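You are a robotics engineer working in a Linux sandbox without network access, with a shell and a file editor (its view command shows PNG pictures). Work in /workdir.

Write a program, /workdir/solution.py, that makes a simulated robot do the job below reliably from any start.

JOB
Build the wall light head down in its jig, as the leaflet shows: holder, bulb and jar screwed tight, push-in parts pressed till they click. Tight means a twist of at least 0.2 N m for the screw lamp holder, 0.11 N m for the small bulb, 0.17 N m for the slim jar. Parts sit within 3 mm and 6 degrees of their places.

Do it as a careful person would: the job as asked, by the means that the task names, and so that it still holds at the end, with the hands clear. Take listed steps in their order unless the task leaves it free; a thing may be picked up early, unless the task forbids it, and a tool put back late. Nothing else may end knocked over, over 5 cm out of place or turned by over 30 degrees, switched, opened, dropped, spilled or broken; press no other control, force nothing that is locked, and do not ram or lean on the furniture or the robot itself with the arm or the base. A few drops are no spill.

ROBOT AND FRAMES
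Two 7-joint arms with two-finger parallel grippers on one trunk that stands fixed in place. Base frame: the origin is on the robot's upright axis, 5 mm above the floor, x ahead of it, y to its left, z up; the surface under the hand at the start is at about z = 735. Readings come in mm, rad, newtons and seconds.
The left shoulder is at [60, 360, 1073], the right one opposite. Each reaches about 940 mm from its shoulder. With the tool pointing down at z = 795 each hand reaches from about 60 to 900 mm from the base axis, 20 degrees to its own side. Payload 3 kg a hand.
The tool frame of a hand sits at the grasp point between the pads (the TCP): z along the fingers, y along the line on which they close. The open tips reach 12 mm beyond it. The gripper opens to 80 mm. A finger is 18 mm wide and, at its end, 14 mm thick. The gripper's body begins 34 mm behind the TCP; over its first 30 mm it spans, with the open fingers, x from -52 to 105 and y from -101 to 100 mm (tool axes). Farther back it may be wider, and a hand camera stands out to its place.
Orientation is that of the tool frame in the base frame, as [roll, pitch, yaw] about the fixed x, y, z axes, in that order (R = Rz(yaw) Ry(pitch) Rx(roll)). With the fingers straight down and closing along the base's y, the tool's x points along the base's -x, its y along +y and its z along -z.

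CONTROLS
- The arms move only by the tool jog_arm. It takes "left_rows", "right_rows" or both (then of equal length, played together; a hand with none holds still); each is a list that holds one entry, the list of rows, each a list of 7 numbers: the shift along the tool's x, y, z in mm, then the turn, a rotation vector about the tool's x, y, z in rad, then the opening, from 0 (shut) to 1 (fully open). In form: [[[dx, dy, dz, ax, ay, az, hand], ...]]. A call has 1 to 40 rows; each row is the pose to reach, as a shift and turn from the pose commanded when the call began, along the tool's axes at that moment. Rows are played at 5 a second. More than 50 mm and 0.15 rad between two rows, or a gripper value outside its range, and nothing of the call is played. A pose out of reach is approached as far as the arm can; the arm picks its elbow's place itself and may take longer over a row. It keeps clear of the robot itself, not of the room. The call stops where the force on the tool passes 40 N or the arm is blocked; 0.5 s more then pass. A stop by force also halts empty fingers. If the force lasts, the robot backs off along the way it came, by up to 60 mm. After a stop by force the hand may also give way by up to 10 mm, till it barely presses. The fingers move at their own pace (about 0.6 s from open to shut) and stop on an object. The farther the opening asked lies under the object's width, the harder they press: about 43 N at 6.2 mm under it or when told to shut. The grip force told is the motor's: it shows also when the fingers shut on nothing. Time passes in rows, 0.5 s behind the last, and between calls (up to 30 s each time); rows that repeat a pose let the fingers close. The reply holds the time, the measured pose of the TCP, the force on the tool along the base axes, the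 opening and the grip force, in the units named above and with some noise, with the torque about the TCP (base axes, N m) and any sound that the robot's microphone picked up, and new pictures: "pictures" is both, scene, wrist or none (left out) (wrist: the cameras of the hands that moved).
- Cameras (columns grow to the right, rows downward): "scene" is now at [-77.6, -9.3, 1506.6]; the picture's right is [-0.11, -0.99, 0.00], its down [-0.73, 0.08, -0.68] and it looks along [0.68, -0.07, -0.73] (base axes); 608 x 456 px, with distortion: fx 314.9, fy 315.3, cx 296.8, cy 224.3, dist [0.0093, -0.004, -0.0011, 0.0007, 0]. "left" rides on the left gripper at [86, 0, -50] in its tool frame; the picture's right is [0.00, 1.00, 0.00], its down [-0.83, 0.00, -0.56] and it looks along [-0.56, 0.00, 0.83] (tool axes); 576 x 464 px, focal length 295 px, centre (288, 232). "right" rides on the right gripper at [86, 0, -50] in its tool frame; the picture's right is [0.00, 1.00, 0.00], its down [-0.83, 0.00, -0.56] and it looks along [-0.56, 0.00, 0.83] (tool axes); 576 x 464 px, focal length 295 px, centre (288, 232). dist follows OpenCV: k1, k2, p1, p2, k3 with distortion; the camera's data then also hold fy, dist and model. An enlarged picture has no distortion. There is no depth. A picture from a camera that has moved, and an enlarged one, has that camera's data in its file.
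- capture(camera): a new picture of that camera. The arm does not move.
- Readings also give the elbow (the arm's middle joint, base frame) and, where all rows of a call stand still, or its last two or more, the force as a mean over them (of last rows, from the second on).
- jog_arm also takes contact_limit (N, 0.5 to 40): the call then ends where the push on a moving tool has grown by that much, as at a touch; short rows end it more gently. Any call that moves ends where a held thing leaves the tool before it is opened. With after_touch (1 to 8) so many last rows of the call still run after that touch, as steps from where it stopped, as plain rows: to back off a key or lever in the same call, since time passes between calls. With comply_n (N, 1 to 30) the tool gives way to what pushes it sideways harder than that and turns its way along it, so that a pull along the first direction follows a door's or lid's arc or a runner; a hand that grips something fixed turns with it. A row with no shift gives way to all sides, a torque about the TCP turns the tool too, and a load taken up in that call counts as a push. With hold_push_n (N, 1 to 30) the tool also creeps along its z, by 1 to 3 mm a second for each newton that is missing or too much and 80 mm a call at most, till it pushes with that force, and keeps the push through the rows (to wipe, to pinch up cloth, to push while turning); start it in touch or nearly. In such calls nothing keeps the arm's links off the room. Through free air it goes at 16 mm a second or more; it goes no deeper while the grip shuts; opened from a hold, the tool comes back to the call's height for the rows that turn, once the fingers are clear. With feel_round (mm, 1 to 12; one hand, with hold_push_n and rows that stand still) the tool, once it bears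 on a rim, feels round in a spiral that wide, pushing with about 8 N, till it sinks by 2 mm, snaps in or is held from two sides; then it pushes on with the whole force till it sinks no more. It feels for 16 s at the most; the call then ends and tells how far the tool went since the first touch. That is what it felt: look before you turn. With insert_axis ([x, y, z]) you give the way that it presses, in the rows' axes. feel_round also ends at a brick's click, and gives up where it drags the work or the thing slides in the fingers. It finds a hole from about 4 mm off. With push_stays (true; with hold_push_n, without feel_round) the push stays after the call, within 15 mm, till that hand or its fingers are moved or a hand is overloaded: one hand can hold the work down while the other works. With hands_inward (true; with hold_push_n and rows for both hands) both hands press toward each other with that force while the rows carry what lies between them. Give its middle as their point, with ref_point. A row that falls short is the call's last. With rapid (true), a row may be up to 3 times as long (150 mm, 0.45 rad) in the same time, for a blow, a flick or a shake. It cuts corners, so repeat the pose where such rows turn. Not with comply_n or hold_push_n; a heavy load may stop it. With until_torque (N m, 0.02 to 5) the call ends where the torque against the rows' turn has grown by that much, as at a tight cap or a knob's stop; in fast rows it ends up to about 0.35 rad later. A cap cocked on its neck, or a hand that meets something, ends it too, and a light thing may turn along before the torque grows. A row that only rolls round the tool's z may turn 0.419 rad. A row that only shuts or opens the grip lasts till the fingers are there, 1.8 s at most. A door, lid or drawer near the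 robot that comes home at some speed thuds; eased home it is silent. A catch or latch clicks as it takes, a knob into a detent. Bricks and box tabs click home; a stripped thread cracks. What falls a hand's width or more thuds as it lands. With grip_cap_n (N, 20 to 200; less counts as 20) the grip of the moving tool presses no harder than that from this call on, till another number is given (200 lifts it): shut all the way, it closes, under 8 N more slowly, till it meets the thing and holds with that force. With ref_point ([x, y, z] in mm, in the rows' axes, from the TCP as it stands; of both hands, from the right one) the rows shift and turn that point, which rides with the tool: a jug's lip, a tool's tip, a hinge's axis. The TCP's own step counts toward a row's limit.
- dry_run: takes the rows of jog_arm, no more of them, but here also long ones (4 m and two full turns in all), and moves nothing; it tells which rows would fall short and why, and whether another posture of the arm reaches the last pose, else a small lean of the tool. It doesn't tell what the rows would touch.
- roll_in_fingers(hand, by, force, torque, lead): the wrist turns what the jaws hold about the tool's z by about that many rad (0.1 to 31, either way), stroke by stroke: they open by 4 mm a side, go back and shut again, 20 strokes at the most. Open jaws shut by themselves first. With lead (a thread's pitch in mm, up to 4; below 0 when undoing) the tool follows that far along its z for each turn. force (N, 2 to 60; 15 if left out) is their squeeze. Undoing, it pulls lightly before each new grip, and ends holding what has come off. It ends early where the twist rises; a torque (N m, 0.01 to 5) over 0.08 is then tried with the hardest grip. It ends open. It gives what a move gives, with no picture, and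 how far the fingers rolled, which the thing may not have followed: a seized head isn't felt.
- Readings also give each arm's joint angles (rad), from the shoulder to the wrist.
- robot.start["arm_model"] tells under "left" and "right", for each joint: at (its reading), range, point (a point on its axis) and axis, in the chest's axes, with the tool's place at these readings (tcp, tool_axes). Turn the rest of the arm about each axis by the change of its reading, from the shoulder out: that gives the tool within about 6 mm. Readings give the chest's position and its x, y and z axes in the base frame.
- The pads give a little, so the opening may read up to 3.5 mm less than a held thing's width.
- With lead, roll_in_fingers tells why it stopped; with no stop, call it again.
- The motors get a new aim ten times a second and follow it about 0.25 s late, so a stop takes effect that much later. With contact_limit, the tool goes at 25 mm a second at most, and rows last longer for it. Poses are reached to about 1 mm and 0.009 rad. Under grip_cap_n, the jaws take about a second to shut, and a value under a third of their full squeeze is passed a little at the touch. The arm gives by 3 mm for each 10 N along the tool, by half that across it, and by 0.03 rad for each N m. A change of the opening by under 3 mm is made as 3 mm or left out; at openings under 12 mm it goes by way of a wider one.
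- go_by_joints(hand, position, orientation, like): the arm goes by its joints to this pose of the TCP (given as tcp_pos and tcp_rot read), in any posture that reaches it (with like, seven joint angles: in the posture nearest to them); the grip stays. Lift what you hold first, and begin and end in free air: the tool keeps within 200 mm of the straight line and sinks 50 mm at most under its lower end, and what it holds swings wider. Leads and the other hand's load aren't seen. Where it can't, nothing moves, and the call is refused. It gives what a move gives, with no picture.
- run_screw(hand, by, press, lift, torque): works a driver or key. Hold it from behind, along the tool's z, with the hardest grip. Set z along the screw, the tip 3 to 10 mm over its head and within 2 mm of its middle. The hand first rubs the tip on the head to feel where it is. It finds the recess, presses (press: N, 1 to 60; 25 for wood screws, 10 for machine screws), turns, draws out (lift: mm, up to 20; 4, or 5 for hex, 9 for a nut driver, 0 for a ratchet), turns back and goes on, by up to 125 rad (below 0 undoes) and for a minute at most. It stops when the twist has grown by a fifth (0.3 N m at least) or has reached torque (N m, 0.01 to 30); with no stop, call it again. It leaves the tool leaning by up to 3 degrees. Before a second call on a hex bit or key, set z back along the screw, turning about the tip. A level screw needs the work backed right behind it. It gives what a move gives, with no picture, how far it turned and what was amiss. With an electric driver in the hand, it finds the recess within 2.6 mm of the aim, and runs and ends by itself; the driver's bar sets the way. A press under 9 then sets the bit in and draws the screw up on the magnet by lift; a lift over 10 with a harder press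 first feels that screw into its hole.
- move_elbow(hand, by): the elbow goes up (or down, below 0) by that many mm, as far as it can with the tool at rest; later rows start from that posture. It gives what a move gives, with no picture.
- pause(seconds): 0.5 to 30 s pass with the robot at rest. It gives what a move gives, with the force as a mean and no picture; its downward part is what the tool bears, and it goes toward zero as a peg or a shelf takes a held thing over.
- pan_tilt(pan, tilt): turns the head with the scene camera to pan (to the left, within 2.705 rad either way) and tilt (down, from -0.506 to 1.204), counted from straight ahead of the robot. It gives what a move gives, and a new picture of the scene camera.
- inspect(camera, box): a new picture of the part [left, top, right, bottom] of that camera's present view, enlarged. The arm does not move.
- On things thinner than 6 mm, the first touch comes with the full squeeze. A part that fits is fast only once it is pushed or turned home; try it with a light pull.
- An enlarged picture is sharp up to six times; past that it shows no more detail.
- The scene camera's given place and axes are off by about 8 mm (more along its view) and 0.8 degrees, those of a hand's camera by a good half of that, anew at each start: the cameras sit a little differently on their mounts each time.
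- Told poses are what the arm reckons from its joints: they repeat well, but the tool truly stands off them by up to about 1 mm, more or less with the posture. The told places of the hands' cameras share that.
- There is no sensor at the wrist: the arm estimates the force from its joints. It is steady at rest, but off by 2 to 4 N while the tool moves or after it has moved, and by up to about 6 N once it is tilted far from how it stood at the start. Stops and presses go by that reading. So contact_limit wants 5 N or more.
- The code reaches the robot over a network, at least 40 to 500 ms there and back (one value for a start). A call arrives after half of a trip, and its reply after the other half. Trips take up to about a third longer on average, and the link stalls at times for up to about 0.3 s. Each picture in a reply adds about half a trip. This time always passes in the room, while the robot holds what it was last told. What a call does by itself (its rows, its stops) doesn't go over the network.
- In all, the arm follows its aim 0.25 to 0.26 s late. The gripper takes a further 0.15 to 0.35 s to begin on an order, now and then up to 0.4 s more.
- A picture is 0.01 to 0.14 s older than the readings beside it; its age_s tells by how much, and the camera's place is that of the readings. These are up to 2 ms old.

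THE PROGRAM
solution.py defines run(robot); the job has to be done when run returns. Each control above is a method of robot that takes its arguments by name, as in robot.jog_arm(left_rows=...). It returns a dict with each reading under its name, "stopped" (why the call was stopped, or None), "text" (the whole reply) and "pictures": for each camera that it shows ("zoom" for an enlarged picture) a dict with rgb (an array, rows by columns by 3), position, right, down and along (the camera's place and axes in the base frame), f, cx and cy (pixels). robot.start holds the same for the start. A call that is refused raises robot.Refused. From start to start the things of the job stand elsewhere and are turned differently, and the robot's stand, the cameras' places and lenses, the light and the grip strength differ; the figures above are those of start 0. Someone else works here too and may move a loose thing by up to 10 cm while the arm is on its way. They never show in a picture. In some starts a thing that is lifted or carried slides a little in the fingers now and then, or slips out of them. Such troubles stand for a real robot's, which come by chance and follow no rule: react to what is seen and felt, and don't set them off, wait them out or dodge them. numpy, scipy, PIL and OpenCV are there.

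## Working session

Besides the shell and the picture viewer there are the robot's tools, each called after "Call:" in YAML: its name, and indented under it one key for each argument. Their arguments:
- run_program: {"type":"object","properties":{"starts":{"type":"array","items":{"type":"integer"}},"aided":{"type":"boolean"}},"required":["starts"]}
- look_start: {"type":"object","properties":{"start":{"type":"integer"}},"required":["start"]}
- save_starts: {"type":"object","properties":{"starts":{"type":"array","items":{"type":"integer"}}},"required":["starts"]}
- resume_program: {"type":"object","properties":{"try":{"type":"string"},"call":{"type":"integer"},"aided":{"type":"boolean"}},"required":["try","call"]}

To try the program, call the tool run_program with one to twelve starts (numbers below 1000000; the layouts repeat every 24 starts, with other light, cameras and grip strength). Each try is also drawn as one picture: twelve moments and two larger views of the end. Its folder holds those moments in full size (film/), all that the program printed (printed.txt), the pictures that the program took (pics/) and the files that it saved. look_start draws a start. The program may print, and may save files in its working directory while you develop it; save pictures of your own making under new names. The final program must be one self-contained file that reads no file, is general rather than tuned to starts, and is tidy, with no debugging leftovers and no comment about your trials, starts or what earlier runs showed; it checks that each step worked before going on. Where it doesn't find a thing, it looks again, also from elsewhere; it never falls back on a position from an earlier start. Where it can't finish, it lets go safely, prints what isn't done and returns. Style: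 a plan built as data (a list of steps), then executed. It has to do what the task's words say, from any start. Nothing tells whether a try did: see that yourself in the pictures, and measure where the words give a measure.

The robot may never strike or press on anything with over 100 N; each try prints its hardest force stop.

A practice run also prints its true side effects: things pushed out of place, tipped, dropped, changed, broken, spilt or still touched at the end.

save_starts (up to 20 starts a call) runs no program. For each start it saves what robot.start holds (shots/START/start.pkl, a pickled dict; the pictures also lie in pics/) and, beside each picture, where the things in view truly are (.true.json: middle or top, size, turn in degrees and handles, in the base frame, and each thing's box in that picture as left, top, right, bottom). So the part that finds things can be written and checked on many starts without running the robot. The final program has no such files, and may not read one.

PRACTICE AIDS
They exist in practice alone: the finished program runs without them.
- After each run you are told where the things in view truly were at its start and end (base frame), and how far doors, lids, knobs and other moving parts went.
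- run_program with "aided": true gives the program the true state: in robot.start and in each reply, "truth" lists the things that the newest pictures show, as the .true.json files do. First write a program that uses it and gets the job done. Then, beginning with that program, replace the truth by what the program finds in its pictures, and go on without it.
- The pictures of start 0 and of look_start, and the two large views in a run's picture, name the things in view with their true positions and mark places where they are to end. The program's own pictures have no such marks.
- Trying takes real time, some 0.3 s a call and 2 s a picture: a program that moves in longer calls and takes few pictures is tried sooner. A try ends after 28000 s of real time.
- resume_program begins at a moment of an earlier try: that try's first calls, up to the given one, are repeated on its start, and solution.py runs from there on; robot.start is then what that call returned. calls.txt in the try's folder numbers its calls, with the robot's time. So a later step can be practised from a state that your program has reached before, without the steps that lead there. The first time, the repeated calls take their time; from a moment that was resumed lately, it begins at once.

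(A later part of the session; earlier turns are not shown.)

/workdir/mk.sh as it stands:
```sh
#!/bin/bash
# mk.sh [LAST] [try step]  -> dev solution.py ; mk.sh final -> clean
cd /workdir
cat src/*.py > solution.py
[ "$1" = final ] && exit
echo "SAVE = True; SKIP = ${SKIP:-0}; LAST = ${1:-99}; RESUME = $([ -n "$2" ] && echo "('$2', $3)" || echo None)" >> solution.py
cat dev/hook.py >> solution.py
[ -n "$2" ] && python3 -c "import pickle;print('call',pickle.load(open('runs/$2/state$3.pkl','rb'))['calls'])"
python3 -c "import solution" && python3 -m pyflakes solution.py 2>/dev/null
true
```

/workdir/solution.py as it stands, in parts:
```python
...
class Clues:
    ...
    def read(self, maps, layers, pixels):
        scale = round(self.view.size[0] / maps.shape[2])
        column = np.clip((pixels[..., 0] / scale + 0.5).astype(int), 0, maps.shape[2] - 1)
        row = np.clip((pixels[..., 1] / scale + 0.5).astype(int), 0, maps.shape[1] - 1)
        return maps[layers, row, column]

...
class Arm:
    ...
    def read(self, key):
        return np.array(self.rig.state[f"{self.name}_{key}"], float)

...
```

```bash
cd /workdir && cat src/00_head.py src/40_kin.py
```

```text
"""Builds the wall light head down in its jig, in the order of the leaflet.

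Lengths are in mm, angles in rad, and a pose is a 4 x 4 matrix in the base frame.
"""
import itertools
from collections import namedtuple
from contextlib import suppress

import cv2
import numpy as np
from scipy.spatial import ConvexHull
from scipy.spatial.transform import Rotation

cv2.setNumThreads(1)

PI = np.pi
DEG = PI / 180
X, Y, Z = np.eye(3)


class Trouble(Exception):
    """A step did not work out as it was tried."""


class Dropped(Trouble):
    """A part is no longer in the hand."""


class Shifted(Trouble):
    """The jig no longer stands where it did."""


class Stuck(Trouble):
    """Trying again would not help."""


MISHAPS = (Trouble, ValueError, LookupError, cv2.error)  # the others come of pictures that show too little


# ---------------------------------------------------------------- poses

def unit(v):
    v = np.asarray(v, float)
    return v / np.maximum(np.linalg.norm(v, axis=-1, keepdims=True), 1e-12)


def norm(v):
    return float(np.linalg.norm(v))


def pose(position=(0, 0, 0), axes=None):
    out = np.eye(4)
    out[:3, 3] = position
    if axes is not None:
        out[:3, :3] = axes[:3, :3]
    return out


def shift(x=0.0, y=0.0, z=0.0):
    return pose((x, y, z))


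def turn(vector):
    return pose(axes=cv2.Rodrigues(np.asarray(vector, float))[0])


def turn_about(point, vector):
    return pose(point) @ turn(vector) @ pose(-np.asarray(point))


def rotvec(frame):
    return Rotation.from_matrix(frame[..., :3, :3]).as_rotvec()


def swing(a, b):
    """The shortest rotation vector that takes direction a to direction b."""
    axis = np.cross(a, b)
    return unit(axis) * np.arctan2(norm(axis), np.dot(a, b))


def inv(frame):
    return pose(-frame[:3, :3].T @ frame[:3, 3], frame[:3, :3].T)


def apply(frame, points):
    return np.asarray(points, float) @ frame[:3, :3].T + frame[:3, 3]


def gap(a, b):
    """Distance and angle between two poses."""
    return norm(a[:3, 3] - b[:3, 3]), norm(rotvec(inv(a) @ b))


def between(a, b, share):
    axes = a @ turn(share * rotvec(inv(a) @ b))
    return pose(a[:3, 3] + share * (b[:3, 3] - a[:3, 3]), axes)


def heading(frame):
    return np.arctan2(frame[1, 0], frame[0, 0])


def wrap(angle, period=2 * PI):
    return (angle + period / 2) % period - period / 2


DOWN = turn(PI * Y)


# ---------------------------------------------------------------- the arm's joints

class Chain:
    """Forward and inverse kinematics of one arm, for many postures at once."""

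    def __init__(self, model, chest):
        self.home = np.array(model["at"])
        self.low, self.high = np.array(model["range"]).T
        self.points = apply(chest, model["point"])
        self.axes = unit(model["axis"]) @ chest[:3, :3].T
        tool_axes = Rotation.from_matrix(np.array(model["tool_axes"]).T).as_matrix()
        self.tool = chest @ pose(model["tcp"], tool_axes)
        self.skew = np.array([np.cross(np.eye(3), axis) for axis in self.axes])
        self.easy = (self.low + self.high) / 2
        self.easy[[1, 3, 5]] = 0.2, 1.9, 1.1

    def forward(self, joints):
        """Tool poses, joint points and joint axes for rows of joint angles."""
        change = np.atleast_2d(joints) - self.home
        count = len(change)
        sin, cos = np.sin(change)[..., None, None], np.cos(change)[..., None, None]
        turns = np.eye(3) + sin * self.skew + (1 - cos) * (self.skew @ self.skew)
        links = np.diff(np.vstack([self.points, self.tool[:3, 3]]), axis=0)
        frame, place = np.eye(3)[None], np.tile(self.points[0], (count, 1))
        points, axes = np.empty((2, count, 7, 3))
        for k in range(7):
            points[:, k], axes[:, k] = place, frame @ self.axes[k]
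            frame = frame @ turns[:, k]
            place = place + frame @ links[k]
        tools = np.tile(np.eye(4), (count, 1, 1))
        tools[:, :3, :3], tools[:, :3, 3] = frame @ self.tool[:3, :3], place
        return tools, points, axes

    def track(self, goals, joints, rounds=24):
        """Joint angles that reach the goals from the given ones, and what each posture costs."""
        goals = np.asarray(goals).reshape(-1, 4, 4)
        joints = np.array(np.broadcast_to(joints, (len(goals), 7)))
        for k in range(rounds + 1):
            tools, points, axes = self.forward(joints)
            miss = np.hstack([(goals[:, :3, 3] - tools[:, :3, 3]) / 400,
                              rotvec(goals[:, :3, :3] @ tools[:, :3, :3].swapaxes(1, 2))])
            if k == rounds:
                break
            lever = np.cross(axes, tools[:, None, :3, 3] - points) / 400
            jacobian = np.concatenate([lever, axes], axis=2).swapaxes(1, 2)
            wish = np.maximum(self.low + 0.45 - joints, 0) - np.maximum(joints - self.high + 0.45, 0)
            wish[:, 2] -= 0.25 * joints[:, 2]
            wish *= 0.8 * (k < rounds - 3)
            rest = miss[..., None] - jacobian @ wish[..., None]
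            gram = jacobian @ jacobian.swapaxes(1, 2) + 0.002 * np.eye(6)
            step = wish + (jacobian.swapaxes(1, 2) @ np.linalg.solve(gram, rest))[..., 0]
            step /= np.maximum(np.abs(step).max(axis=1, keepdims=True) / 0.5, 1)
            joints = np.clip(joints + step, self.low, self.high)
        room = np.minimum(joints - self.low, self.high - joints)
        cost = (12 * (np.maximum(0.45 - room, 0) ** 2).sum(axis=1)
                + (joints - self.easy) ** 2 @ [0.03, 0.05, 0.5, 0.05, 0.08, 0.05, 0.02]
                + 8 * np.maximum(0.85 - joints[:, 3], 0) ** 2
                + 8 * np.maximum(0.35 - joints[:, 5], 0) ** 2)
        return joints, np.where(np.linalg.norm(miss, axis=1) < 0.003, cost, np.inf)

    def solve(self, goals):
        """The easiest elbow-up posture for each goal, and its cost (infinite if out of reach)."""
        goals = np.asarray(goals).reshape(-1, 4, 4)
        reach = goals[:, :3, 3] - 200 * goals[:, :3, 2] - self.points[0]
        seeds = np.tile(self.easy, (2, len(goals), 1))
        seeds[..., 0] = np.arctan2(reach[:, 1], reach[:, 0]) * np.sign(self.axes[0, 2])
        seeds[..., 6] += [[-1.4], [1.4]]
        joints, cost = self.track(np.concatenate([goals, goals]), seeds.reshape(-1, 7))
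        best = cost.reshape(2, -1).argmin(axis=0) * len(goals) + np.arange(len(goals))
        return joints[best], cost[best]
```

```bash
cd /workdir && ./mk.sh final && python3 -m pyflakes solution.py; awk 'length>120{print FILENAME": "FNR}' solution.py; python3 - <<'EOF'
import ast,re,collections
s=open('/workdir/solution.py').read(); t=ast.parse(s)
words=collections.Counter(re.findall(r'[A-Za-z_]\w*',s))
names=set()
for n in ast.walk(t):
    if isinstance(n,(ast.FunctionDef,ast.ClassDef)): names.add(n.name)
    if isinstance(n,ast.Name) and isinstance(n.ctx,ast.Store): names.add(n.id)
    if isinstance(n,ast.Attribute) and isinstance(n.ctx,ast.Store): names.add(n.attr)
    if isinstance(n,ast.arg): names.add(n.arg)
print([n for n in names if words[n]<2])
loads={n.id for n in ast.walk(t) if isinstance(n,ast.Name) and isinstance(n.ctx,ast.Load)}|{n.attr for n in ast.walk(t) if isinstance(n,ast.Attribute) and isinstance(n.ctx,ast.Load)}
print([n for n in names if n not in loads])
EOF
grep -n -i -E "trial|earlier run|start [0-9]|debug|TODO" solution.py; grep -n "print(" solution.py
```

```text
[]
['__init__', '_']
2257:                print(f"Trying the {step.part} again: {trouble}.")
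2306:        print("The wall light is built.")
2308:        print(f"Stopped: {trouble}. Not done: {', '.join(step.part for step in steps)}.")
2315:            print(f"The {arm.name} hand is not clear: {trouble}.")
python3.13: No module named pyflakes
```

```bash
cd /workdir && cp solution.py final_b.py && ./mk.sh && df -h /workdir | tail -1
```

```text
/dev/vda        252G   14G   68G  18% /
```

Call:
run_program:
  starts: [146,147,148,149,151,152,153,158]

```text
start 146: the program ran to its end; ended at 1254 s after 763 calls; force stops 1, the hardest at 40 N; side effects: none; picture: runs/047_start146/film.png
truly, at the start (base frame, mm): lamp jig middle [557.0, -106.0, 795.0], turned -70.0 degrees; cone hood middle [671.0, 263.0, 830.0], turned -89.0 degrees; centring disc middle [739.0, 95.0, 765.0], turned 52.0 degrees; centring disc middle [580.0, 116.0, 765.0], turned -89.0 degrees; spacer tube middle [556.0, 188.0, 777.0], turned 76.0 degrees; drilled lid middle [483.0, 293.0, 763.0], turned -119.0 degrees; sealing sleeve middle [488.0, 200.0, 766.0], turned -22.0 degrees; bracket pipe middle [663.0, -326.0, 810.0], turned -121.0 degrees; wall plate middle [516.0, -485.0, 805.0], turned -93.0 degrees; screw lamp holder middle [439.0, 129.0, 768.0], turned 26.0 degrees; small bulb middle [507.0, -3.0, 762.0], turned 111.0 degrees; slim jar middle [681.0, -482.0, 781.0], turned -63.0 degrees; trim collar middle [520.0, -309.0, 768.0], turned -93.0 degrees; lever connector middle [431.0, -494.0, 762.0], turned -7.0 degrees; lever connector middle [438.0, -424.0, 762.0], turned -24.0 degrees; bracket cover middle [530.0, -405.0, 775.0], turned 96.0 degrees
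truly, at the end (base frame, mm): lamp jig middle [557.0, -106.0, 795.0], turned -70.0 degrees; cone hood middle [554.0, -96.0, 839.0], turned -160.0 degrees; centring disc middle [554.0, -97.0, 890.0], turned 25.0 degrees; centring disc middle [554.0, -96.0, 826.0], turned -107.0 degrees; spacer tube middle [553.0, -97.0, 858.0], turned 14.0 degrees; drilled lid middle [554.0, -97.0, 908.0], turned -140.0 degrees; sealing sleeve middle [554.0, -97.0, 914.0], turned -33.0 degrees; bracket pipe middle [562.0, -119.0, 871.0], turned -69.0 degrees; wall plate middle [516.0, -485.0, 805.0], turned -93.0 degrees; screw lamp holder middle [554.0, -97.0, 921.0], turned 92.0 degrees; small bulb middle [654.0, 157.0, 769.0], turned -113.0 degrees; slim jar middle [687.0, -489.0, 782.0], turned -50.0 degrees; trim collar middle [520.0, -309.0, 768.0], turned -93.0 degrees; lever connector middle [592.0, -154.0, 855.0], turned 111.0 degrees; lever connector middle [438.0, -424.0, 762.0], turned -93.0 degrees; bracket cover middle [530.0, -405.0, 775.0], turned 96.0 degrees
Trying the connector again: the left hand fell short: None.
Trying the connector again: the left hand fell short: None.
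Trying the connector again: the left hand fell short: None.
Trying the connector again: the left hand fell short: None.
Trying the connector again: the left hand fell short: None.
Trying the connector again: the left hand fell short: None.
Trying the connector again: the left hand fell short: None.
Trying the connector again: the left hand fell short: None.
Trying the connector again: the left hand fell short: None.
Trying the connector again: the left hand fell short: None.
Trying the connector again: the left hand fell short: None.
Trying the connector again: the left hand fell short: None.
Stopped: the left hand fell short: None. Not done: connector, cover, grommet, plate, pin, bulb, jar, collar.
The left hand is not clear: the left hand fell short: None.
step 9 t 1254 cpu 391 MB 418

start 147: the program ran to its end; ended at 2160 s after 1266 calls; force stops 0; side effects: none; picture: runs/047_start147/film.png
truly, at the start (base frame, mm): lamp jig middle [576.0, -8.0, 780.0], turned -85.0 degrees; cone hood middle [609.0, 352.0, 815.0], turned -85.0 degrees; centring disc middle [689.0, 153.0, 748.0], turned 83.0 degrees; centring disc middle [565.0, 204.0, 750.0], turned -155.0 degrees; spacer tube middle [386.0, 253.0, 762.0], turned -20.0 degrees; drilled lid middle [464.0, 367.0, 747.0], turned -95.0 degrees; sealing sleeve middle [434.0, 277.0, 751.0], turned -81.0 degrees; bracket pipe middle [737.0, -248.0, 795.0], turned -121.0 degrees; wall plate middle [567.0, -404.0, 790.0], turned -85.0 degrees; screw lamp holder middle [453.0, 210.0, 753.0], turned -61.0 degrees; small bulb middle [376.0, 129.0, 744.0], turned -147.0 degrees; slim jar middle [763.0, -362.0, 762.0], turned 72.0 degrees; trim collar middle [549.0, -203.0, 752.0], turned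 -100.0 degrees; lever connector middle [470.0, -296.0, 747.0], turned -5.0 degrees; lever connector middle [439.0, -168.0, 743.0], turned 95.0 degrees; bracket cover middle [566.0, -333.0, 760.0], turned -85.0 degrees
truly, at the end (base frame, mm): lamp jig middle [576.0, -8.0, 780.0], turned -85.0 degrees; cone hood middle [575.0, 2.0, 824.0], turned -85.0 degrees; centring disc middle [575.0, 2.0, 875.0], turned 69.0 degrees; centring disc middle [575.0, 2.0, 811.0], turned -174.0 degrees; spacer tube middle [575.0, 2.0, 843.0], turned -24.0 degrees; sealing sleeve middle [574.0, 1.0, 899.0], turned -135.0 degrees; bracket pipe middle [577.0, -22.0, 856.0], turned -85.0 degrees; wall plate middle [582.0, -82.0, 850.0], turned -85.0 degrees; screw lamp holder middle [575.0, 2.0, 906.0], turned 89.0 degrees; small bulb middle [575.0, 1.0, 937.0], turned 8.0 degrees; slim jar middle [575.0, 1.0, 936.0], turned -107.0 degrees; trim collar middle [575.0, 1.0, 917.0], turned -91.0 degrees; lever connector middle [596.0, -65.0, 840.0], turned 95.0 degrees; bracket cover middle [581.0, -68.0, 855.0], turned -85.0 degrees; cable bush middle [567.0, -69.0, 878.0], turned -6.0 degrees; locking peg middle [601.0, -77.0, 868.0], turned -164.0 degrees
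Trying the collar again: the collar slipped out of the right hand.
The wall light is built.
step 16 t 2160 cpu 423 MB 420

start 148: the program ran to its end; ended at 2142 s after 1419 calls; force stops 0; side effects: none; picture: runs/047_start148/film.png
truly, at the start (base frame, mm): lamp jig middle [544.0, -82.0, 788.0], turned -149.0 degrees; cone hood middle [571.0, 286.0, 823.0], turned -93.0 degrees; centring disc middle [592.0, 90.0, 758.0], turned -165.0 degrees; centring disc middle [468.0, 147.0, 758.0], turned -93.0 degrees; spacer tube middle [474.0, 252.0, 770.0], turned -28.0 degrees; drilled lid middle [438.0, 378.0, 753.0], turned 12.0 degrees; sealing sleeve middle [337.0, 267.0, 759.0], turned 67.0 degrees; bracket pipe middle [589.0, -273.0, 803.0], turned -169.0 degrees; wall plate middle [425.0, -456.0, 798.0], turned -93.0 degrees; screw lamp holder middle [437.0, 313.0, 762.0], turned -122.0 degrees; small bulb middle [336.0, 122.0, 764.0], turned -161.0 degrees; slim jar middle [427.0, -379.0, 774.0], turned 33.0 degrees; trim collar middle [430.0, -280.0, 761.0], turned -93.0 degrees; lever connector middle [287.0, -279.0, 750.0], turned -177.0 degrees; lever connector middle [309.0, -225.0, 755.0], turned 170.0 degrees; bracket cover middle [286.0, -487.0, 764.0], turned -2.0 degrees
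truly, at the end (base frame, mm): lamp jig middle [544.0, -82.0, 788.0], turned -149.0 degrees; cone hood middle [552.0, -77.0, 832.0], turned -150.0 degrees; centring disc middle [552.0, -77.0, 819.0], turned 172.0 degrees; centring disc middle [552.0, -78.0, 883.0], turned -107.0 degrees; spacer tube middle [552.0, -78.0, 851.0], turned -80.0 degrees; bracket pipe middle [532.0, -89.0, 864.0], turned -148.0 degrees; wall plate middle [481.0, -121.0, 859.0], turned -148.0 degrees; screw lamp holder middle [552.0, -77.0, 915.0], turned 71.0 degrees; slim jar middle [552.0, -77.0, 944.0], turned 6.0 degrees; trim collar middle [552.0, -77.0, 925.0], turned -94.0 degrees; bracket cover middle [493.0, -114.0, 863.0], turned -148.0 degrees; cable bush middle [486.0, -101.0, 886.0], turned -39.0 degrees; locking peg middle [494.0, -135.0, 876.0], turned 17.0 degrees; lamp stack board middle [486.0, 230.0, 764.0], turned -93.0 degrees; lamp body board middle [451.0, -359.0, 754.0], turned -94.0 degrees; jar caddy middle [652.0, -887.0, 756.0], turned -93.0 degrees
Trying the grommet again: the fingers did not close on the grommet as they should.
Trying the grommet again: the fingers did not close on the grommet as they should.
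Trying the grommet again: the right hand fell short: None.
The wall light is built.
step 16 t 2142 cpu 482 MB 416

start 149: the program ran to its end; ended at 1900 s after 1232 calls; force stops 0; side effects: none; picture: runs/047_start149/film.png
truly, at the start (base frame, mm): lamp jig middle [654.0, 51.0, 786.0], turned -94.0 degrees; cone hood middle [739.0, 403.0, 821.0], turned -94.0 degrees; centring disc middle [826.0, 194.0, 753.0], turned 175.0 degrees; centring disc middle [624.0, 276.0, 756.0], turned 81.0 degrees; spacer tube middle [632.0, 426.0, 768.0], turned -23.0 degrees; drilled lid middle [497.0, 430.0, 752.0], turned 68.0 degrees; sealing sleeve middle [539.0, 358.0, 757.0], turned -94.0 degrees; bracket pipe middle [753.0, -146.0, 801.0], turned 73.0 degrees; wall plate middle [585.0, -326.0, 796.0], turned -99.0 degrees; screw lamp holder middle [546.0, 511.0, 751.0], turned 105.0 degrees; small bulb middle [497.0, 234.0, 762.0], turned 115.0 degrees; slim jar middle [701.0, -322.0, 772.0], turned 23.0 degrees; trim collar middle [577.0, -106.0, 759.0], turned -5.0 degrees; lever connector middle [531.0, -221.0, 753.0], turned 22.0 degrees; lever connector middle [468.0, -140.0, 750.0], turned 171.0 degrees; bracket cover middle [601.0, -258.0, 766.0], turned -99.0 degrees
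truly, at the end (base frame, mm): lamp jig middle [654.0, 51.0, 786.0], turned -94.0 degrees; cone hood middle [655.0, 61.0, 830.0], turned -94.0 degrees; centring disc middle [655.0, 60.0, 881.0], turned 142.0 degrees; centring disc middle [655.0, 61.0, 817.0], turned 56.0 degrees; spacer tube middle [656.0, 61.0, 849.0], turned -30.0 degrees; drilled lid middle [655.0, 60.0, 899.0], turned -55.0 degrees; sealing sleeve middle [655.0, 60.0, 905.0], turned -103.0 degrees; bracket pipe middle [654.0, 37.0, 862.0], turned -93.0 degrees; wall plate middle [650.0, -23.0, 857.0], turned -93.0 degrees; small bulb middle [655.0, 60.0, 943.0], turned -99.0 degrees; slim jar middle [655.0, 60.0, 942.0], turned -16.0 degrees; trim collar middle [655.0, 61.0, 923.0], turned 4.0 degrees; bracket cover middle [651.0, -8.0, 861.0], turned -93.0 degrees; cable bush middle [637.0, -7.0, 884.0], turned 30.0 degrees; locking peg middle [670.0, -20.0, 875.0], turned 85.0 degrees; lamp body board middle [619.0, -234.0, 752.0], turned -98.0 degrees
The wall light is built.
step 16 t 1900 cpu 471 MB 421

start 151: the program ran to its end; ended at 2060 s after 1280 calls; force stops 0; side effects: none; picture: runs/047_start151/film.png
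truly, at the start (base frame, mm): lamp jig middle [651.0, -6.0, 792.0], turned -19.0 degrees; cone hood middle [660.0, 417.0, 827.0], turned -90.0 degrees; centring disc middle [725.0, 280.0, 762.0], turned -10.0 degrees; centring disc middle [552.0, 228.0, 762.0], turned 168.0 degrees; spacer tube middle [555.0, 316.0, 774.0], turned 3.0 degrees; drilled lid middle [429.0, 213.0, 758.0], turned 179.0 degrees; sealing sleeve middle [442.0, 363.0, 763.0], turned -94.0 degrees; bracket pipe middle [687.0, -233.0, 807.0], turned 177.0 degrees; wall plate middle [542.0, -342.0, 802.0], turned -92.0 degrees; screw lamp holder middle [541.0, 469.0, 766.0], turned -71.0 degrees; small bulb middle [449.0, 486.0, 768.0], turned -30.0 degrees; slim jar middle [528.0, -283.0, 778.0], turned -143.0 degrees; trim collar middle [543.0, -166.0, 765.0], turned -92.0 degrees; lever connector middle [499.0, -387.0, 756.0], turned -92.0 degrees; lever connector middle [667.0, -356.0, 759.0], turned -81.0 degrees; bracket cover middle [418.0, -374.0, 768.0], turned 6.0 degrees
truly, at the end (base frame, mm): lamp jig middle [651.0, -6.0, 792.0], turned -19.0 degrees; cone hood middle [642.0, -3.0, 836.0], turned -109.0 degrees; centring disc middle [642.0, -3.0, 823.0], turned -39.0 degrees; centring disc middle [642.0, -3.0, 887.0], turned 150.0 degrees; spacer tube middle [642.0, -4.0, 855.0], turned -14.0 degrees; drilled lid middle [643.0, -3.0, 905.0], turned -155.0 degrees; sealing sleeve middle [642.0, -3.0, 911.0], turned -164.0 degrees; bracket pipe middle [665.0, -11.0, 868.0], turned -18.0 degrees; wall plate middle [722.0, -29.0, 863.0], turned -18.0 degrees; slim jar middle [642.0, -3.0, 948.0], turned 20.0 degrees; trim collar middle [642.0, -3.0, 929.0], turned -37.0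 degrees; bracket cover middle [708.0, -25.0, 867.0], turned -18.0 degrees; cable bush middle [704.0, -38.0, 890.0], turned -138.0 degrees; locking peg middle [724.0, -10.0, 880.0], turned -4.0 degrees; lamp stack board middle [578.0, 355.0, 768.0], turned -90.0 degrees; lamp body board middle [565.0, -245.0, 758.0], turned -92.0 degrees
The wall light is built.
step 16 t 2060 cpu 446 MB 414

start 152: the program ran to its end; ended at 2419 s after 1336 calls; force stops 0; side effects: none; picture: runs/047_start152/film.png
truly, at the start (base frame, mm): lamp jig middle [746.0, 114.0, 784.0], turned 110.0 degrees; cone hood middle [764.0, 493.0, 819.0], turned -87.0 degrees; centring disc middle [863.0, 310.0, 752.0], turned 85.0 degrees; centring disc middle [689.0, 303.0, 754.0], turned -61.0 degrees; spacer tube middle [637.0, 417.0, 766.0], turned 11.0 degrees; drilled lid middle [636.0, 513.0, 752.0], turned -87.0 degrees; sealing sleeve middle [586.0, 413.0, 755.0], turned -101.0 degrees; bracket pipe middle [774.0, -113.0, 799.0], turned -90.0 degrees; wall plate middle [656.0, -263.0, 794.0], turned -90.0 degrees; screw lamp holder middle [528.0, 547.0, 758.0], turned 24.0 degrees; small bulb middle [583.0, 306.0, 759.0], turned -123.0 degrees; slim jar middle [809.0, -258.0, 770.0], turned -91.0 degrees; trim collar middle [651.0, -86.0, 757.0], turned -90.0 degrees; lever connector middle [743.0, -16.0, 747.0], turned 90.0 degrees; lever connector middle [525.0, -88.0, 751.0], turned -178.0 degrees; bracket cover middle [661.0, -193.0, 764.0], turned -90.0 degrees
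truly, at the end (base frame, mm): lamp jig middle [746.0, 114.0, 784.0], turned 110.0 degrees; cone hood middle [749.0, 104.0, 828.0], turned -162.0 degrees; centring disc middle [750.0, 104.0, 879.0], turned 40.0 degrees; centring disc middle [750.0, 105.0, 815.0], turned -78.0 degrees; spacer tube middle [750.0, 104.0, 847.0], turned -61.0 degrees; drilled lid middle [750.0, 104.0, 897.0], turned -153.0 degrees; sealing sleeve middle [749.0, 105.0, 903.0], turned -132.0 degrees; bracket pipe middle [741.0, 127.0, 860.0], turned 111.0 degrees; wall plate middle [720.0, 183.0, 854.0], turned 111.0 degrees; screw lamp holder middle [749.0, 104.0, 910.0], turned -79.0 degrees; small bulb middle [749.0, 104.0, 941.0], turned -92.0 degrees; slim jar middle [749.0, 104.0, 940.0], turned 29.0 degrees; trim collar middle [750.0, 105.0, 921.0], turned -68.0 degrees; lever connector middle [712.0, 163.0, 844.0], turned -69.0 degrees; lever connector middle [740.0, 173.0, 844.0], turned -69.0 degrees; bracket cover middle [725.0, 169.0, 859.0], turned 111.0 degrees
Trying the collar again: the right hand fell short: None.
The wall light is built.
step 16 t 2419 cpu 470 MB 404

start 153: the program ran to its end; ended at 2080 s after 1338 calls; force stops 0; side effects: none; picture: runs/047_start153/film.png
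truly, at the start (base frame, mm): lamp jig middle [585.0, 42.0, 781.0], turned 16.0 degrees; cone hood middle [615.0, 367.0, 816.0], turned -84.0 degrees; centring disc middle [701.0, 239.0, 751.0], turned -19.0 degrees; centring disc middle [536.0, 214.0, 751.0], turned -84.0 degrees; spacer tube middle [406.0, 330.0, 763.0], turned -172.0 degrees; drilled lid middle [486.0, 382.0, 748.0], turned -84.0 degrees; sealing sleeve middle [432.0, 270.0, 752.0], turned -20.0 degrees; bracket pipe middle [726.0, -316.0, 796.0], turned -72.0 degrees; wall plate middle [571.0, -398.0, 791.0], turned -89.0 degrees; screw lamp holder middle [383.0, 365.0, 754.0], turned -37.0 degrees; small bulb middle [357.0, 205.0, 744.0], turned 174.0 degrees; slim jar middle [663.0, -445.0, 765.0], turned -89.0 degrees; trim collar middle [563.0, -222.0, 753.0], turned -89.0 degrees; lever connector middle [500.0, -292.0, 748.0], turned -51.0 degrees; lever connector middle [646.0, -152.0, 744.0], turned 100.0 degrees; bracket cover middle [575.0, -328.0, 761.0], turned -89.0 degrees
truly, at the end (base frame, mm): lamp jig middle [585.0, 42.0, 781.0], turned 16.0 degrees; cone hood middle [576.0, 39.0, 825.0], turned -74.0 degrees; centring disc middle [576.0, 39.0, 812.0], turned -47.0 degrees; centring disc middle [576.0, 40.0, 876.0], turned -86.0 degrees; bracket pipe middle [598.0, 46.0, 857.0], turned 17.0 degrees; wall plate middle [656.0, 64.0, 851.0], turned 17.0 degrees; slim jar middle [576.0, 40.0, 937.0], turned 30.0 degrees; trim collar middle [576.0, 40.0, 918.0], turned -51.0 degrees; lever connector middle [645.0, 45.0, 841.0], turned -163.0 degrees; bracket cover middle [642.0, 60.0, 856.0], turned 17.0 degrees; cable bush middle [646.0, 47.0, 879.0], turned 1.0 degrees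; locking peg middle [647.0, 81.0, 869.0], turned -176.0 degrees; lamp body board middle [589.0, -299.0, 746.0], turned -89.0 degrees; lamp stack board middle [540.0, 297.0, 756.0], turned -84.0 degrees
Trying the grommet again: the grommet is no longer where it was.
The wall light is built.
step 16 t 2080 cpu 528 MB 424

start 158: the program ran to its end; ended at 2020 s after 1290 calls; force stops 0; side effects: none; picture: runs/047_start158/film.png
truly, at the start (base frame, mm): lamp jig middle [554.0, -101.0, 779.0], turned -42.0 degrees; cone hood middle [692.0, 265.0, 814.0], turned -94.0 degrees; centring disc middle [784.0, 79.0, 745.0], turned -70.0 degrees; centring disc middle [658.0, 122.0, 749.0], turned 155.0 degrees; spacer tube middle [572.0, 226.0, 761.0], turned -94.0 degrees; drilled lid middle [567.0, 302.0, 747.0], turned -94.0 degrees; sealing sleeve middle [520.0, 221.0, 750.0], turned 91.0 degrees; bracket pipe middle [795.0, -394.0, 785.0], turned -95.0 degrees; wall plate middle [557.0, -479.0, 789.0], turned -91.0 degrees; screw lamp holder middle [492.0, 302.0, 758.0], turned -94.0 degrees; small bulb middle [461.0, 114.0, 755.0], turned 94.0 degrees; slim jar middle [687.0, -474.0, 787.0], turned -91.0 degrees; trim collar middle [556.0, -303.0, 752.0], turned -91.0 degrees; lever connector middle [428.0, -376.0, 746.0], turned -177.0 degrees; lever connector middle [493.0, -526.0, 741.0], turned -90.0 degrees; bracket cover middle [524.0, -412.0, 759.0], turned 103.0 degrees
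truly, at the end (base frame, mm): lamp jig middle [554.0, -101.0, 779.0], turned -42.0 degrees; cone hood middle [547.0, -94.0, 823.0], turned -134.0 degrees; centring disc middle [547.0, -94.0, 874.0], turned -141.0 degrees; centring disc middle [547.0, -94.0, 810.0], turned 130.0 degrees; spacer tube middle [547.0, -95.0, 842.0], turned -128.0 degrees; drilled lid middle [547.0, -94.0, 892.0], turned -128.0 degrees; sealing sleeve middle [547.0, -95.0, 898.0], turned 80.0 degrees; bracket pipe middle [565.0, -110.0, 855.0], turned -42.0 degrees; wall plate middle [609.0, -150.0, 850.0], turned -42.0 degrees; screw lamp holder middle [547.0, -94.0, 905.0], turned -151.0 degrees; small bulb middle [547.0, -94.0, 936.0], turned 30.0 degrees; slim jar middle [547.0, -94.0, 935.0], turned 30.0 degrees; trim collar middle [547.0, -94.0, 916.0], turned -47.0 degrees; bracket cover middle [599.0, -140.0, 854.0], turned -42.0 degrees; cable bush middle [589.0, -151.0, 877.0], turned 82.0 degrees; locking peg middle [619.0, -133.0, 867.0], turned 149.0 degrees
The wall light is built.
step 16 t 2020 cpu 415 MB 409
```

```bash
cd /workdir; ./lg 047_start146 | grep -v "pick ->" | awk '/step 9 /,0' | cut -c1-220 | head -70; grep -E "STOP|ELBOW|UNTWIST" runs/047_start146/log.txt | tail -22 | cut -c1-230
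```

```text
737 ===== step 9 connector t=1234 cpu=390
739 # jog_arm left {} {'left hand out of reach, approached as far as the arm can': 'row 1 (row 1: joint 4 at its end (1 is at the shoulder); short by 15.0 mm and 0.087 rad)'} F [-0.4 1.6 -0.6] w 79.60
739 TROUBLE study the left hand fell short: None
741 # jog_arm left {} {'left hand out of reach, approached as far as the arm can': 'row 1 (row 1: joint 4 at its end (1 is at the shoulder); short by 18.0 mm and 0.105 rad)'} F [ 0. 0.7 -0.7] w 79.60
741 TROUBLE study the left hand fell short: None
743 # jog_arm left {} {'left hand out of reach, approached as far as the arm can': 'row 1 (row 1: joint 4 at its end (1 is at the shoulder); short by 18.0 mm and 0.122 rad)'} F [-0.3 1. -0.8] w 79.60
743 TROUBLE study the left hand fell short: None
745 # jog_arm left {} {'left hand out of reach, approached as far as the arm can': 'row 1 (row 1: joint 4 at its end (1 is at the shoulder); short by 18.0 mm and 0.122 rad)'} F [-0.3 0.8 -1.2] w 79.60
745 TROUBLE study the left hand fell short: None
747 # jog_arm left {} {'left hand out of reach, approached as far as the arm can': 'row 1 (row 1: joint 4 at its end (1 is at the shoulder); short by 18.0 mm and 0.122 rad)'} F [-0.6 0.6 -1. ] w 79.60
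747 TROUBLE study the left hand fell short: None
749 # jog_arm left {} {'left hand out of reach, approached as far as the arm can': 'row 1 (row 1: joint 4 at its end (1 is at the shoulder); short by 19.0 mm and 0.122 rad)'} F [-0.6 1.2 -0.7] w 79.60
749 TROUBLE study the left hand fell short: None
751 # jog_arm left {} {'left hand out of reach, approached as far as the arm can': 'row 1 (row 1: joint 4 at its end (1 is at the shoulder); short by 18.0 mm and 0.122 rad)'} F [-1. 1.5 -0.7] w 79.60
751 TROUBLE study the left hand fell short: None
753 # jog_arm left {} {'left hand out of reach, approached as far as the arm can': 'row 1 (row 1: joint 4 at its end (1 is at the shoulder); short by 16.0 mm and 0.122 rad)'} F [-0.6 0.5 0.1] w 79.60
753 TROUBLE study the left hand fell short: None
755 # jog_arm left {} {'left hand out of reach, approached as far as the arm can': 'row 1 (row 1: joint 4 at its end (1 is at the shoulder); short by 17.0 mm and 0.122 rad)'} F [-0.6 1.1 -0.2] w 79.60
755 TROUBLE study the left hand fell short: None
757 # jog_arm left {} {'left hand out of reach, approached as far as the arm can': 'row 1 (row 1: joint 4 at its end (1 is at the shoulder); short by 17.0 mm and 0.122 rad)'} F [-0.7 1.3 0. ] w 79.60
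757 TROUBLE study the left hand fell short: None
759 # jog_arm left {} {'left hand out of reach, approached as far as the arm can': 'row 1 (row 1: joint 4 at its end (1 is at the shoulder); short by 17.0 mm and 0.122 rad)'} F [-0.8 1.6 -1. ] w 79.60
759 TROUBLE study the left hand fell short: None
761 # jog_arm left {} {'left hand out of reach, approached as far as the arm can': 'row 1 (row 1: joint 4 at its end (1 is at the shoulder); short by 17.0 mm and 0.122 rad)'} F [-0.8 1.7 -0.8] w 79.60
  84  ELBOW right [  -3.1 -336.  1392.1] [ 0.1 -0.4  0.4  2.5 -0.   1.1  0.6] None
  86  ELBOW right [ -22. -349. 1389.] [ 0.3 -0.5  0.4  2.7 -0.2  0.7  0.9] None
 168     ELBOW right [ 247.  -280.1 1328. ] [ 0.3  0.4  0.2  2.1 -0.1  0.7 -2.5] None
 295     # jog_arm left {} STOP stopped in row 1 (left hand): the force on the tool passed its limit at 40 N (the readings are from after the stop); the commanded pose is now the measured one  F [-0.7  1.6 -0.5] w 29.90
 518     # roll_in_fingers right {'hand': 'right', 'by': 30, 'force': 20, 'torque': 0.27, 'lead': 1.5} STOP the twist at the wrist rose to the torque asked for {'fingers rolled': 3.211, 'strokes': 5} F [0.4 0.5 0.8] w 41.60
 541      ELBOW left [ 238.1  332.1 1345. ] [ 0.1  0.3  0.1  2.3 -0.1  0.6 -1.9] None
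 591      ELBOW right [ 307. -335. 1286.] [ 0.2  0.6 -0.4  1.6  1.   1.4  1.7] None
```

View /workdir/runs/047_start146/film.png

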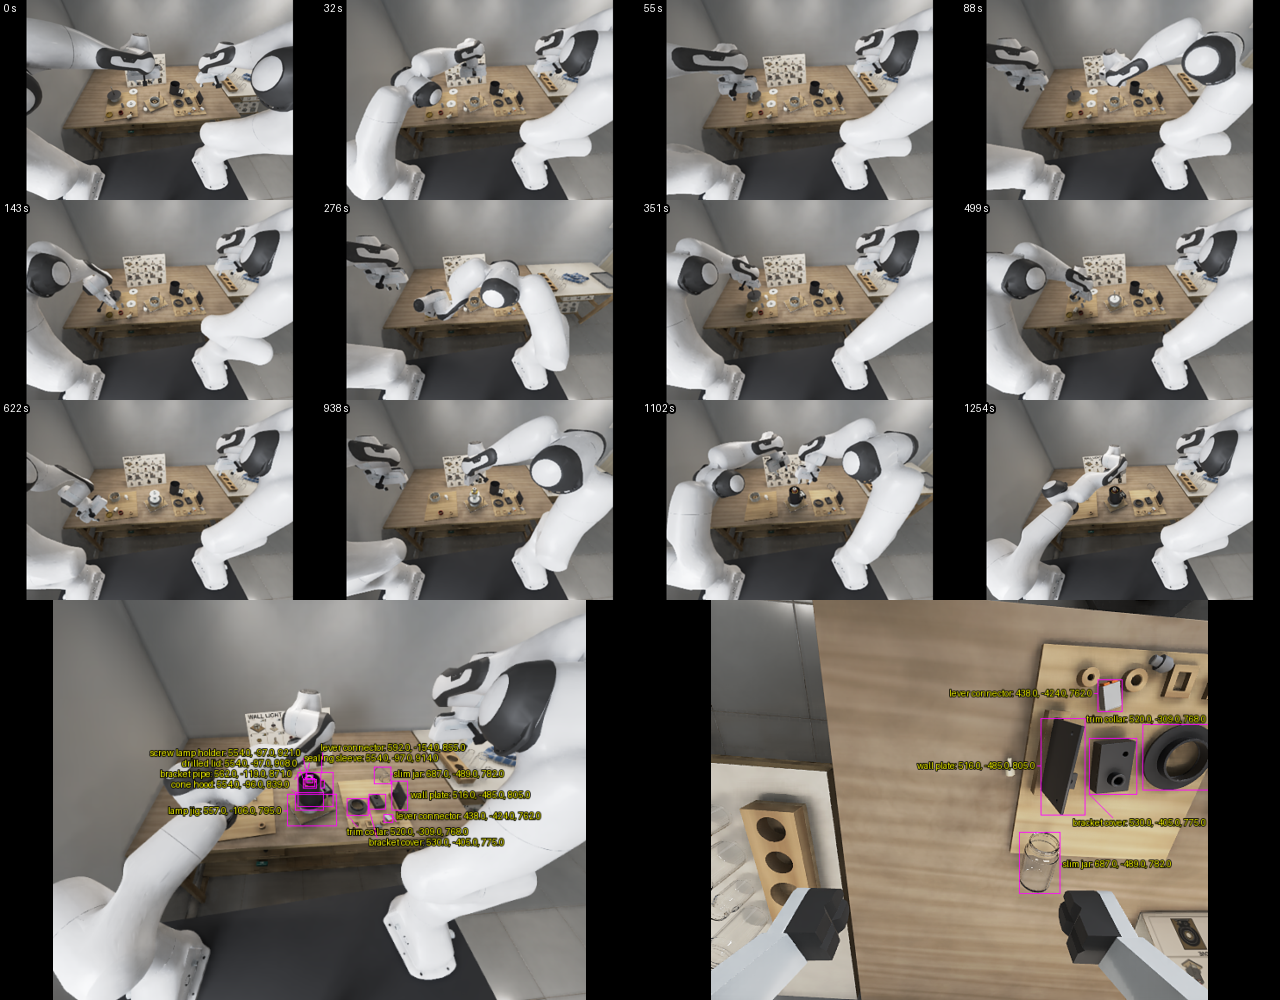

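```bash
cd /workdir && sed -n '/^ 7[12][0-9]/,/^ 739/p' runs/047_start146/log.txt | grep -v " res " | tail -25 | cut -c1-260; for k in 722 724 726 728 730 732 739 741 743; do grep -E "^$k " runs/047_start146/texts.txt | grep -o -E "^[0-9]+ [a-z_]+|left_tcp_pos[^;]*|left_tcp_rot[^;]*|left_joint[^;]*|left_elbow[^;]*|left hand out[^;]*;[^;]*|stopped[^;]*" | tr '\n' ' '; echo; done; grep -E "^739 " runs/047_start146/texts.txt | cut -c1-1500
```

```text
 712      # jog_arm left {'contact_limit': 15} touch  F [0.4 1.4 1.6] w 18.70
 712     probe -> 18.83
 713      # jog_arm left {'contact_limit': 24} touch {'heard': 'snap'} F [-0.9  0.2  1. ] w 18.70
 713     probe -> 24.43
 713    let_go left 4 [  4.4 -11.6  48.4]
 714     grip left 24 -> 23.80 0.00
 715  advance connector 10
 715   is_home connector connector
 717     # jog_arm left {}  {'left hand out of reach, approached as far as the arm can': 'row 6 (row 6: joint 4 at its end (1 is at the shoulder); short by 3.0 mm and 0.07 rad)'} F [-0.6  0.9  0.8] w 79.60
 719     # jog_arm left {}  {'left hand out of reach, approached as far as the arm can': 'row 1 (row 1: joint 4 at its end (1 is at the shoulder); short by 3.0 mm and 0.07 rad)'} F [-0.8  1.8  1.1] w 79.60
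 721     # jog_arm left {}  {'left hand out of reach, approached as far as the arm can': 'row 6 (row 6: joint 4 at its end (1 is at the shoulder); short by 10.0 mm and 0.07 rad)'} F [-0.7  1.3 -0.4] w 79.60
 723     # jog_arm left {}  {'left hand out of reach, approached as far as the arm can': 'row 6 (row 6: joint 4 at its end (1 is at the shoulder); short by 9.0 mm and 0.122 rad)'} F [-1.2  0.6  0.1] w 79.60
 725     # jog_arm left {}  {'left hand out of reach, approached as far as the arm can': 'row 1 (row 1: joint 4 at its end (1 is at the shoulder); short by 18.0 mm and 0.122 rad)'} F [-1.   0.8  0.1] w 79.60
 727     # jog_arm left {}  {'left hand out of reach, approached as far as the arm can': 'row 1 (row 1: joint 4 at its end (1 is at the shoulder); short by 13.0 mm and 0.105 rad)'} F [-0.4  0.9 -0.2] w 79.60
 729     # jog_arm left {}  {'left hand out of reach, approached as far as the arm can': 'row 1 (row 1: joint 4 at its end (1 is at the shoulder); short by 11.0 mm and 0.035 rad)'} F [-1.2  0.  -0.2] w 79.60
 731    watch -> True
 735    watch -> True
 737    m102 connector 4 share 0.78 moved [0.  1.  0.2] 0.2deg
 737    verify 0.00 <-0.4 0.2 0.3|0.2 0.0 0.2>
 737 ===== step 9 connector t=1234 cpu=390
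 737 carry_out connector
 737  advance connector 11
 737   locate connector <function Builder.advance.<locals>.<lambda> at 0x7f621afba340>
 737    study connector
 739     # jog_arm left {}  {'left hand out of reach, approached as far as the arm can': 'row 1 (row 1: joint 4 at its end (1 is at the shoulder); short by 15.0 mm and 0.087 rad)'} F [-0.4  1.6 -0.6] w 79.60






739 jog_arm left_tcp_pos: [680.8, -130.0, 918.9]  left_tcp_rot: [-3.14, 0.021, 0.257]  left_joint angles: [0.707, 1.45, -0.733, 0.108, 0.742, 1.625, -2.248]  left_elbow: [340.0, 192.9, 1050.2]  left hand out of reach, approached as far as the arm can: row 1 (row 1: joint 4 at its end (1 is at the shoulder); short by 15.0 mm and 0.087 rad)  
741 jog_arm left_tcp_pos: [681.5, -128.6, 920.2]  left_tcp_rot: [-3.14, 0.021, 0.274]  left_joint angles: [0.707, 1.454, -0.808, 0.101, 0.817, 1.632, -2.232]  left_elbow: [343.0, 197.0, 1053.0]  left hand out of reach, approached as far as the arm can: row 1 (row 1: joint 4 at its end (1 is at the shoulder); short by 18.0 mm and 0.105 rad)  
743 jog_arm left_tcp_pos: [681.5, -127.2, 921.2]  left_tcp_rot: [-3.136, 0.026, 0.294]  left_joint angles: [0.712, 1.452, -0.894, 0.11, 0.906, 1.639, -2.222]  left_elbow: [344.1, 200.0, 1059.0]  left hand out of reach, approached as far as the arm can: row 1 (row 1: joint 4 at its end (1 is at the shoulder); short by 18.0 mm and 0.122 rad)  
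739 jog_arm {} t: 1236.0 ; left_tcp_pos: [680.8, -130.0, 918.9] ; left_tcp_rot: [-3.14, 0.021, 0.257] ; left_ft_force: [-0.4, 1.6, -0.6] ; left_ft_torque: [-0.24, -0.14, -0.26] ; left_grip_width: 79.6 ; left_finger_force: 0.1 ; left_joint angles: [0.707, 1.45, -0.733, 0.108, 0.742, 1.625, -2.248] ; left_elbow: [340.0, 192.9, 1050.2] ; left hand out of reach, approached as far as the arm can: row 1 (row 1: joint 4 at its end (1 is at the shoulder); short by 15.0 mm and 0.087 rad) ; right_tcp_pos: [663.0, -303.2, 1007.4] ; right_tcp_rot: [3.14, 0.424, -1.122] ; right_ft_force: [0.3, 0.3, 1.8] ; right_ft_torque: [-0.3, -0.03, -0.02] ; right_grip_width: 79.6 ; right_finger_force: 0.0 ; right_joint angles: [0.033, 0.344, -0.054, 1.765, 0.414, 1.265, -2.211] ; right_elbow: [244.0, -358.0, 1343.1] ; left joints allow a turn about the tool's z of: [1.396, -4.189] ; chest position: [0.0, 0.1, 1073.1] ; chest axes: [[1.0, 0.0, 0.0], [0.0, 1.0, -0.0001], [0.0, 0.0001, 1.0]] ; head pan, tilt: [-0.138, 0.819] ; stops so far: 1, the hardest at 40 N
```

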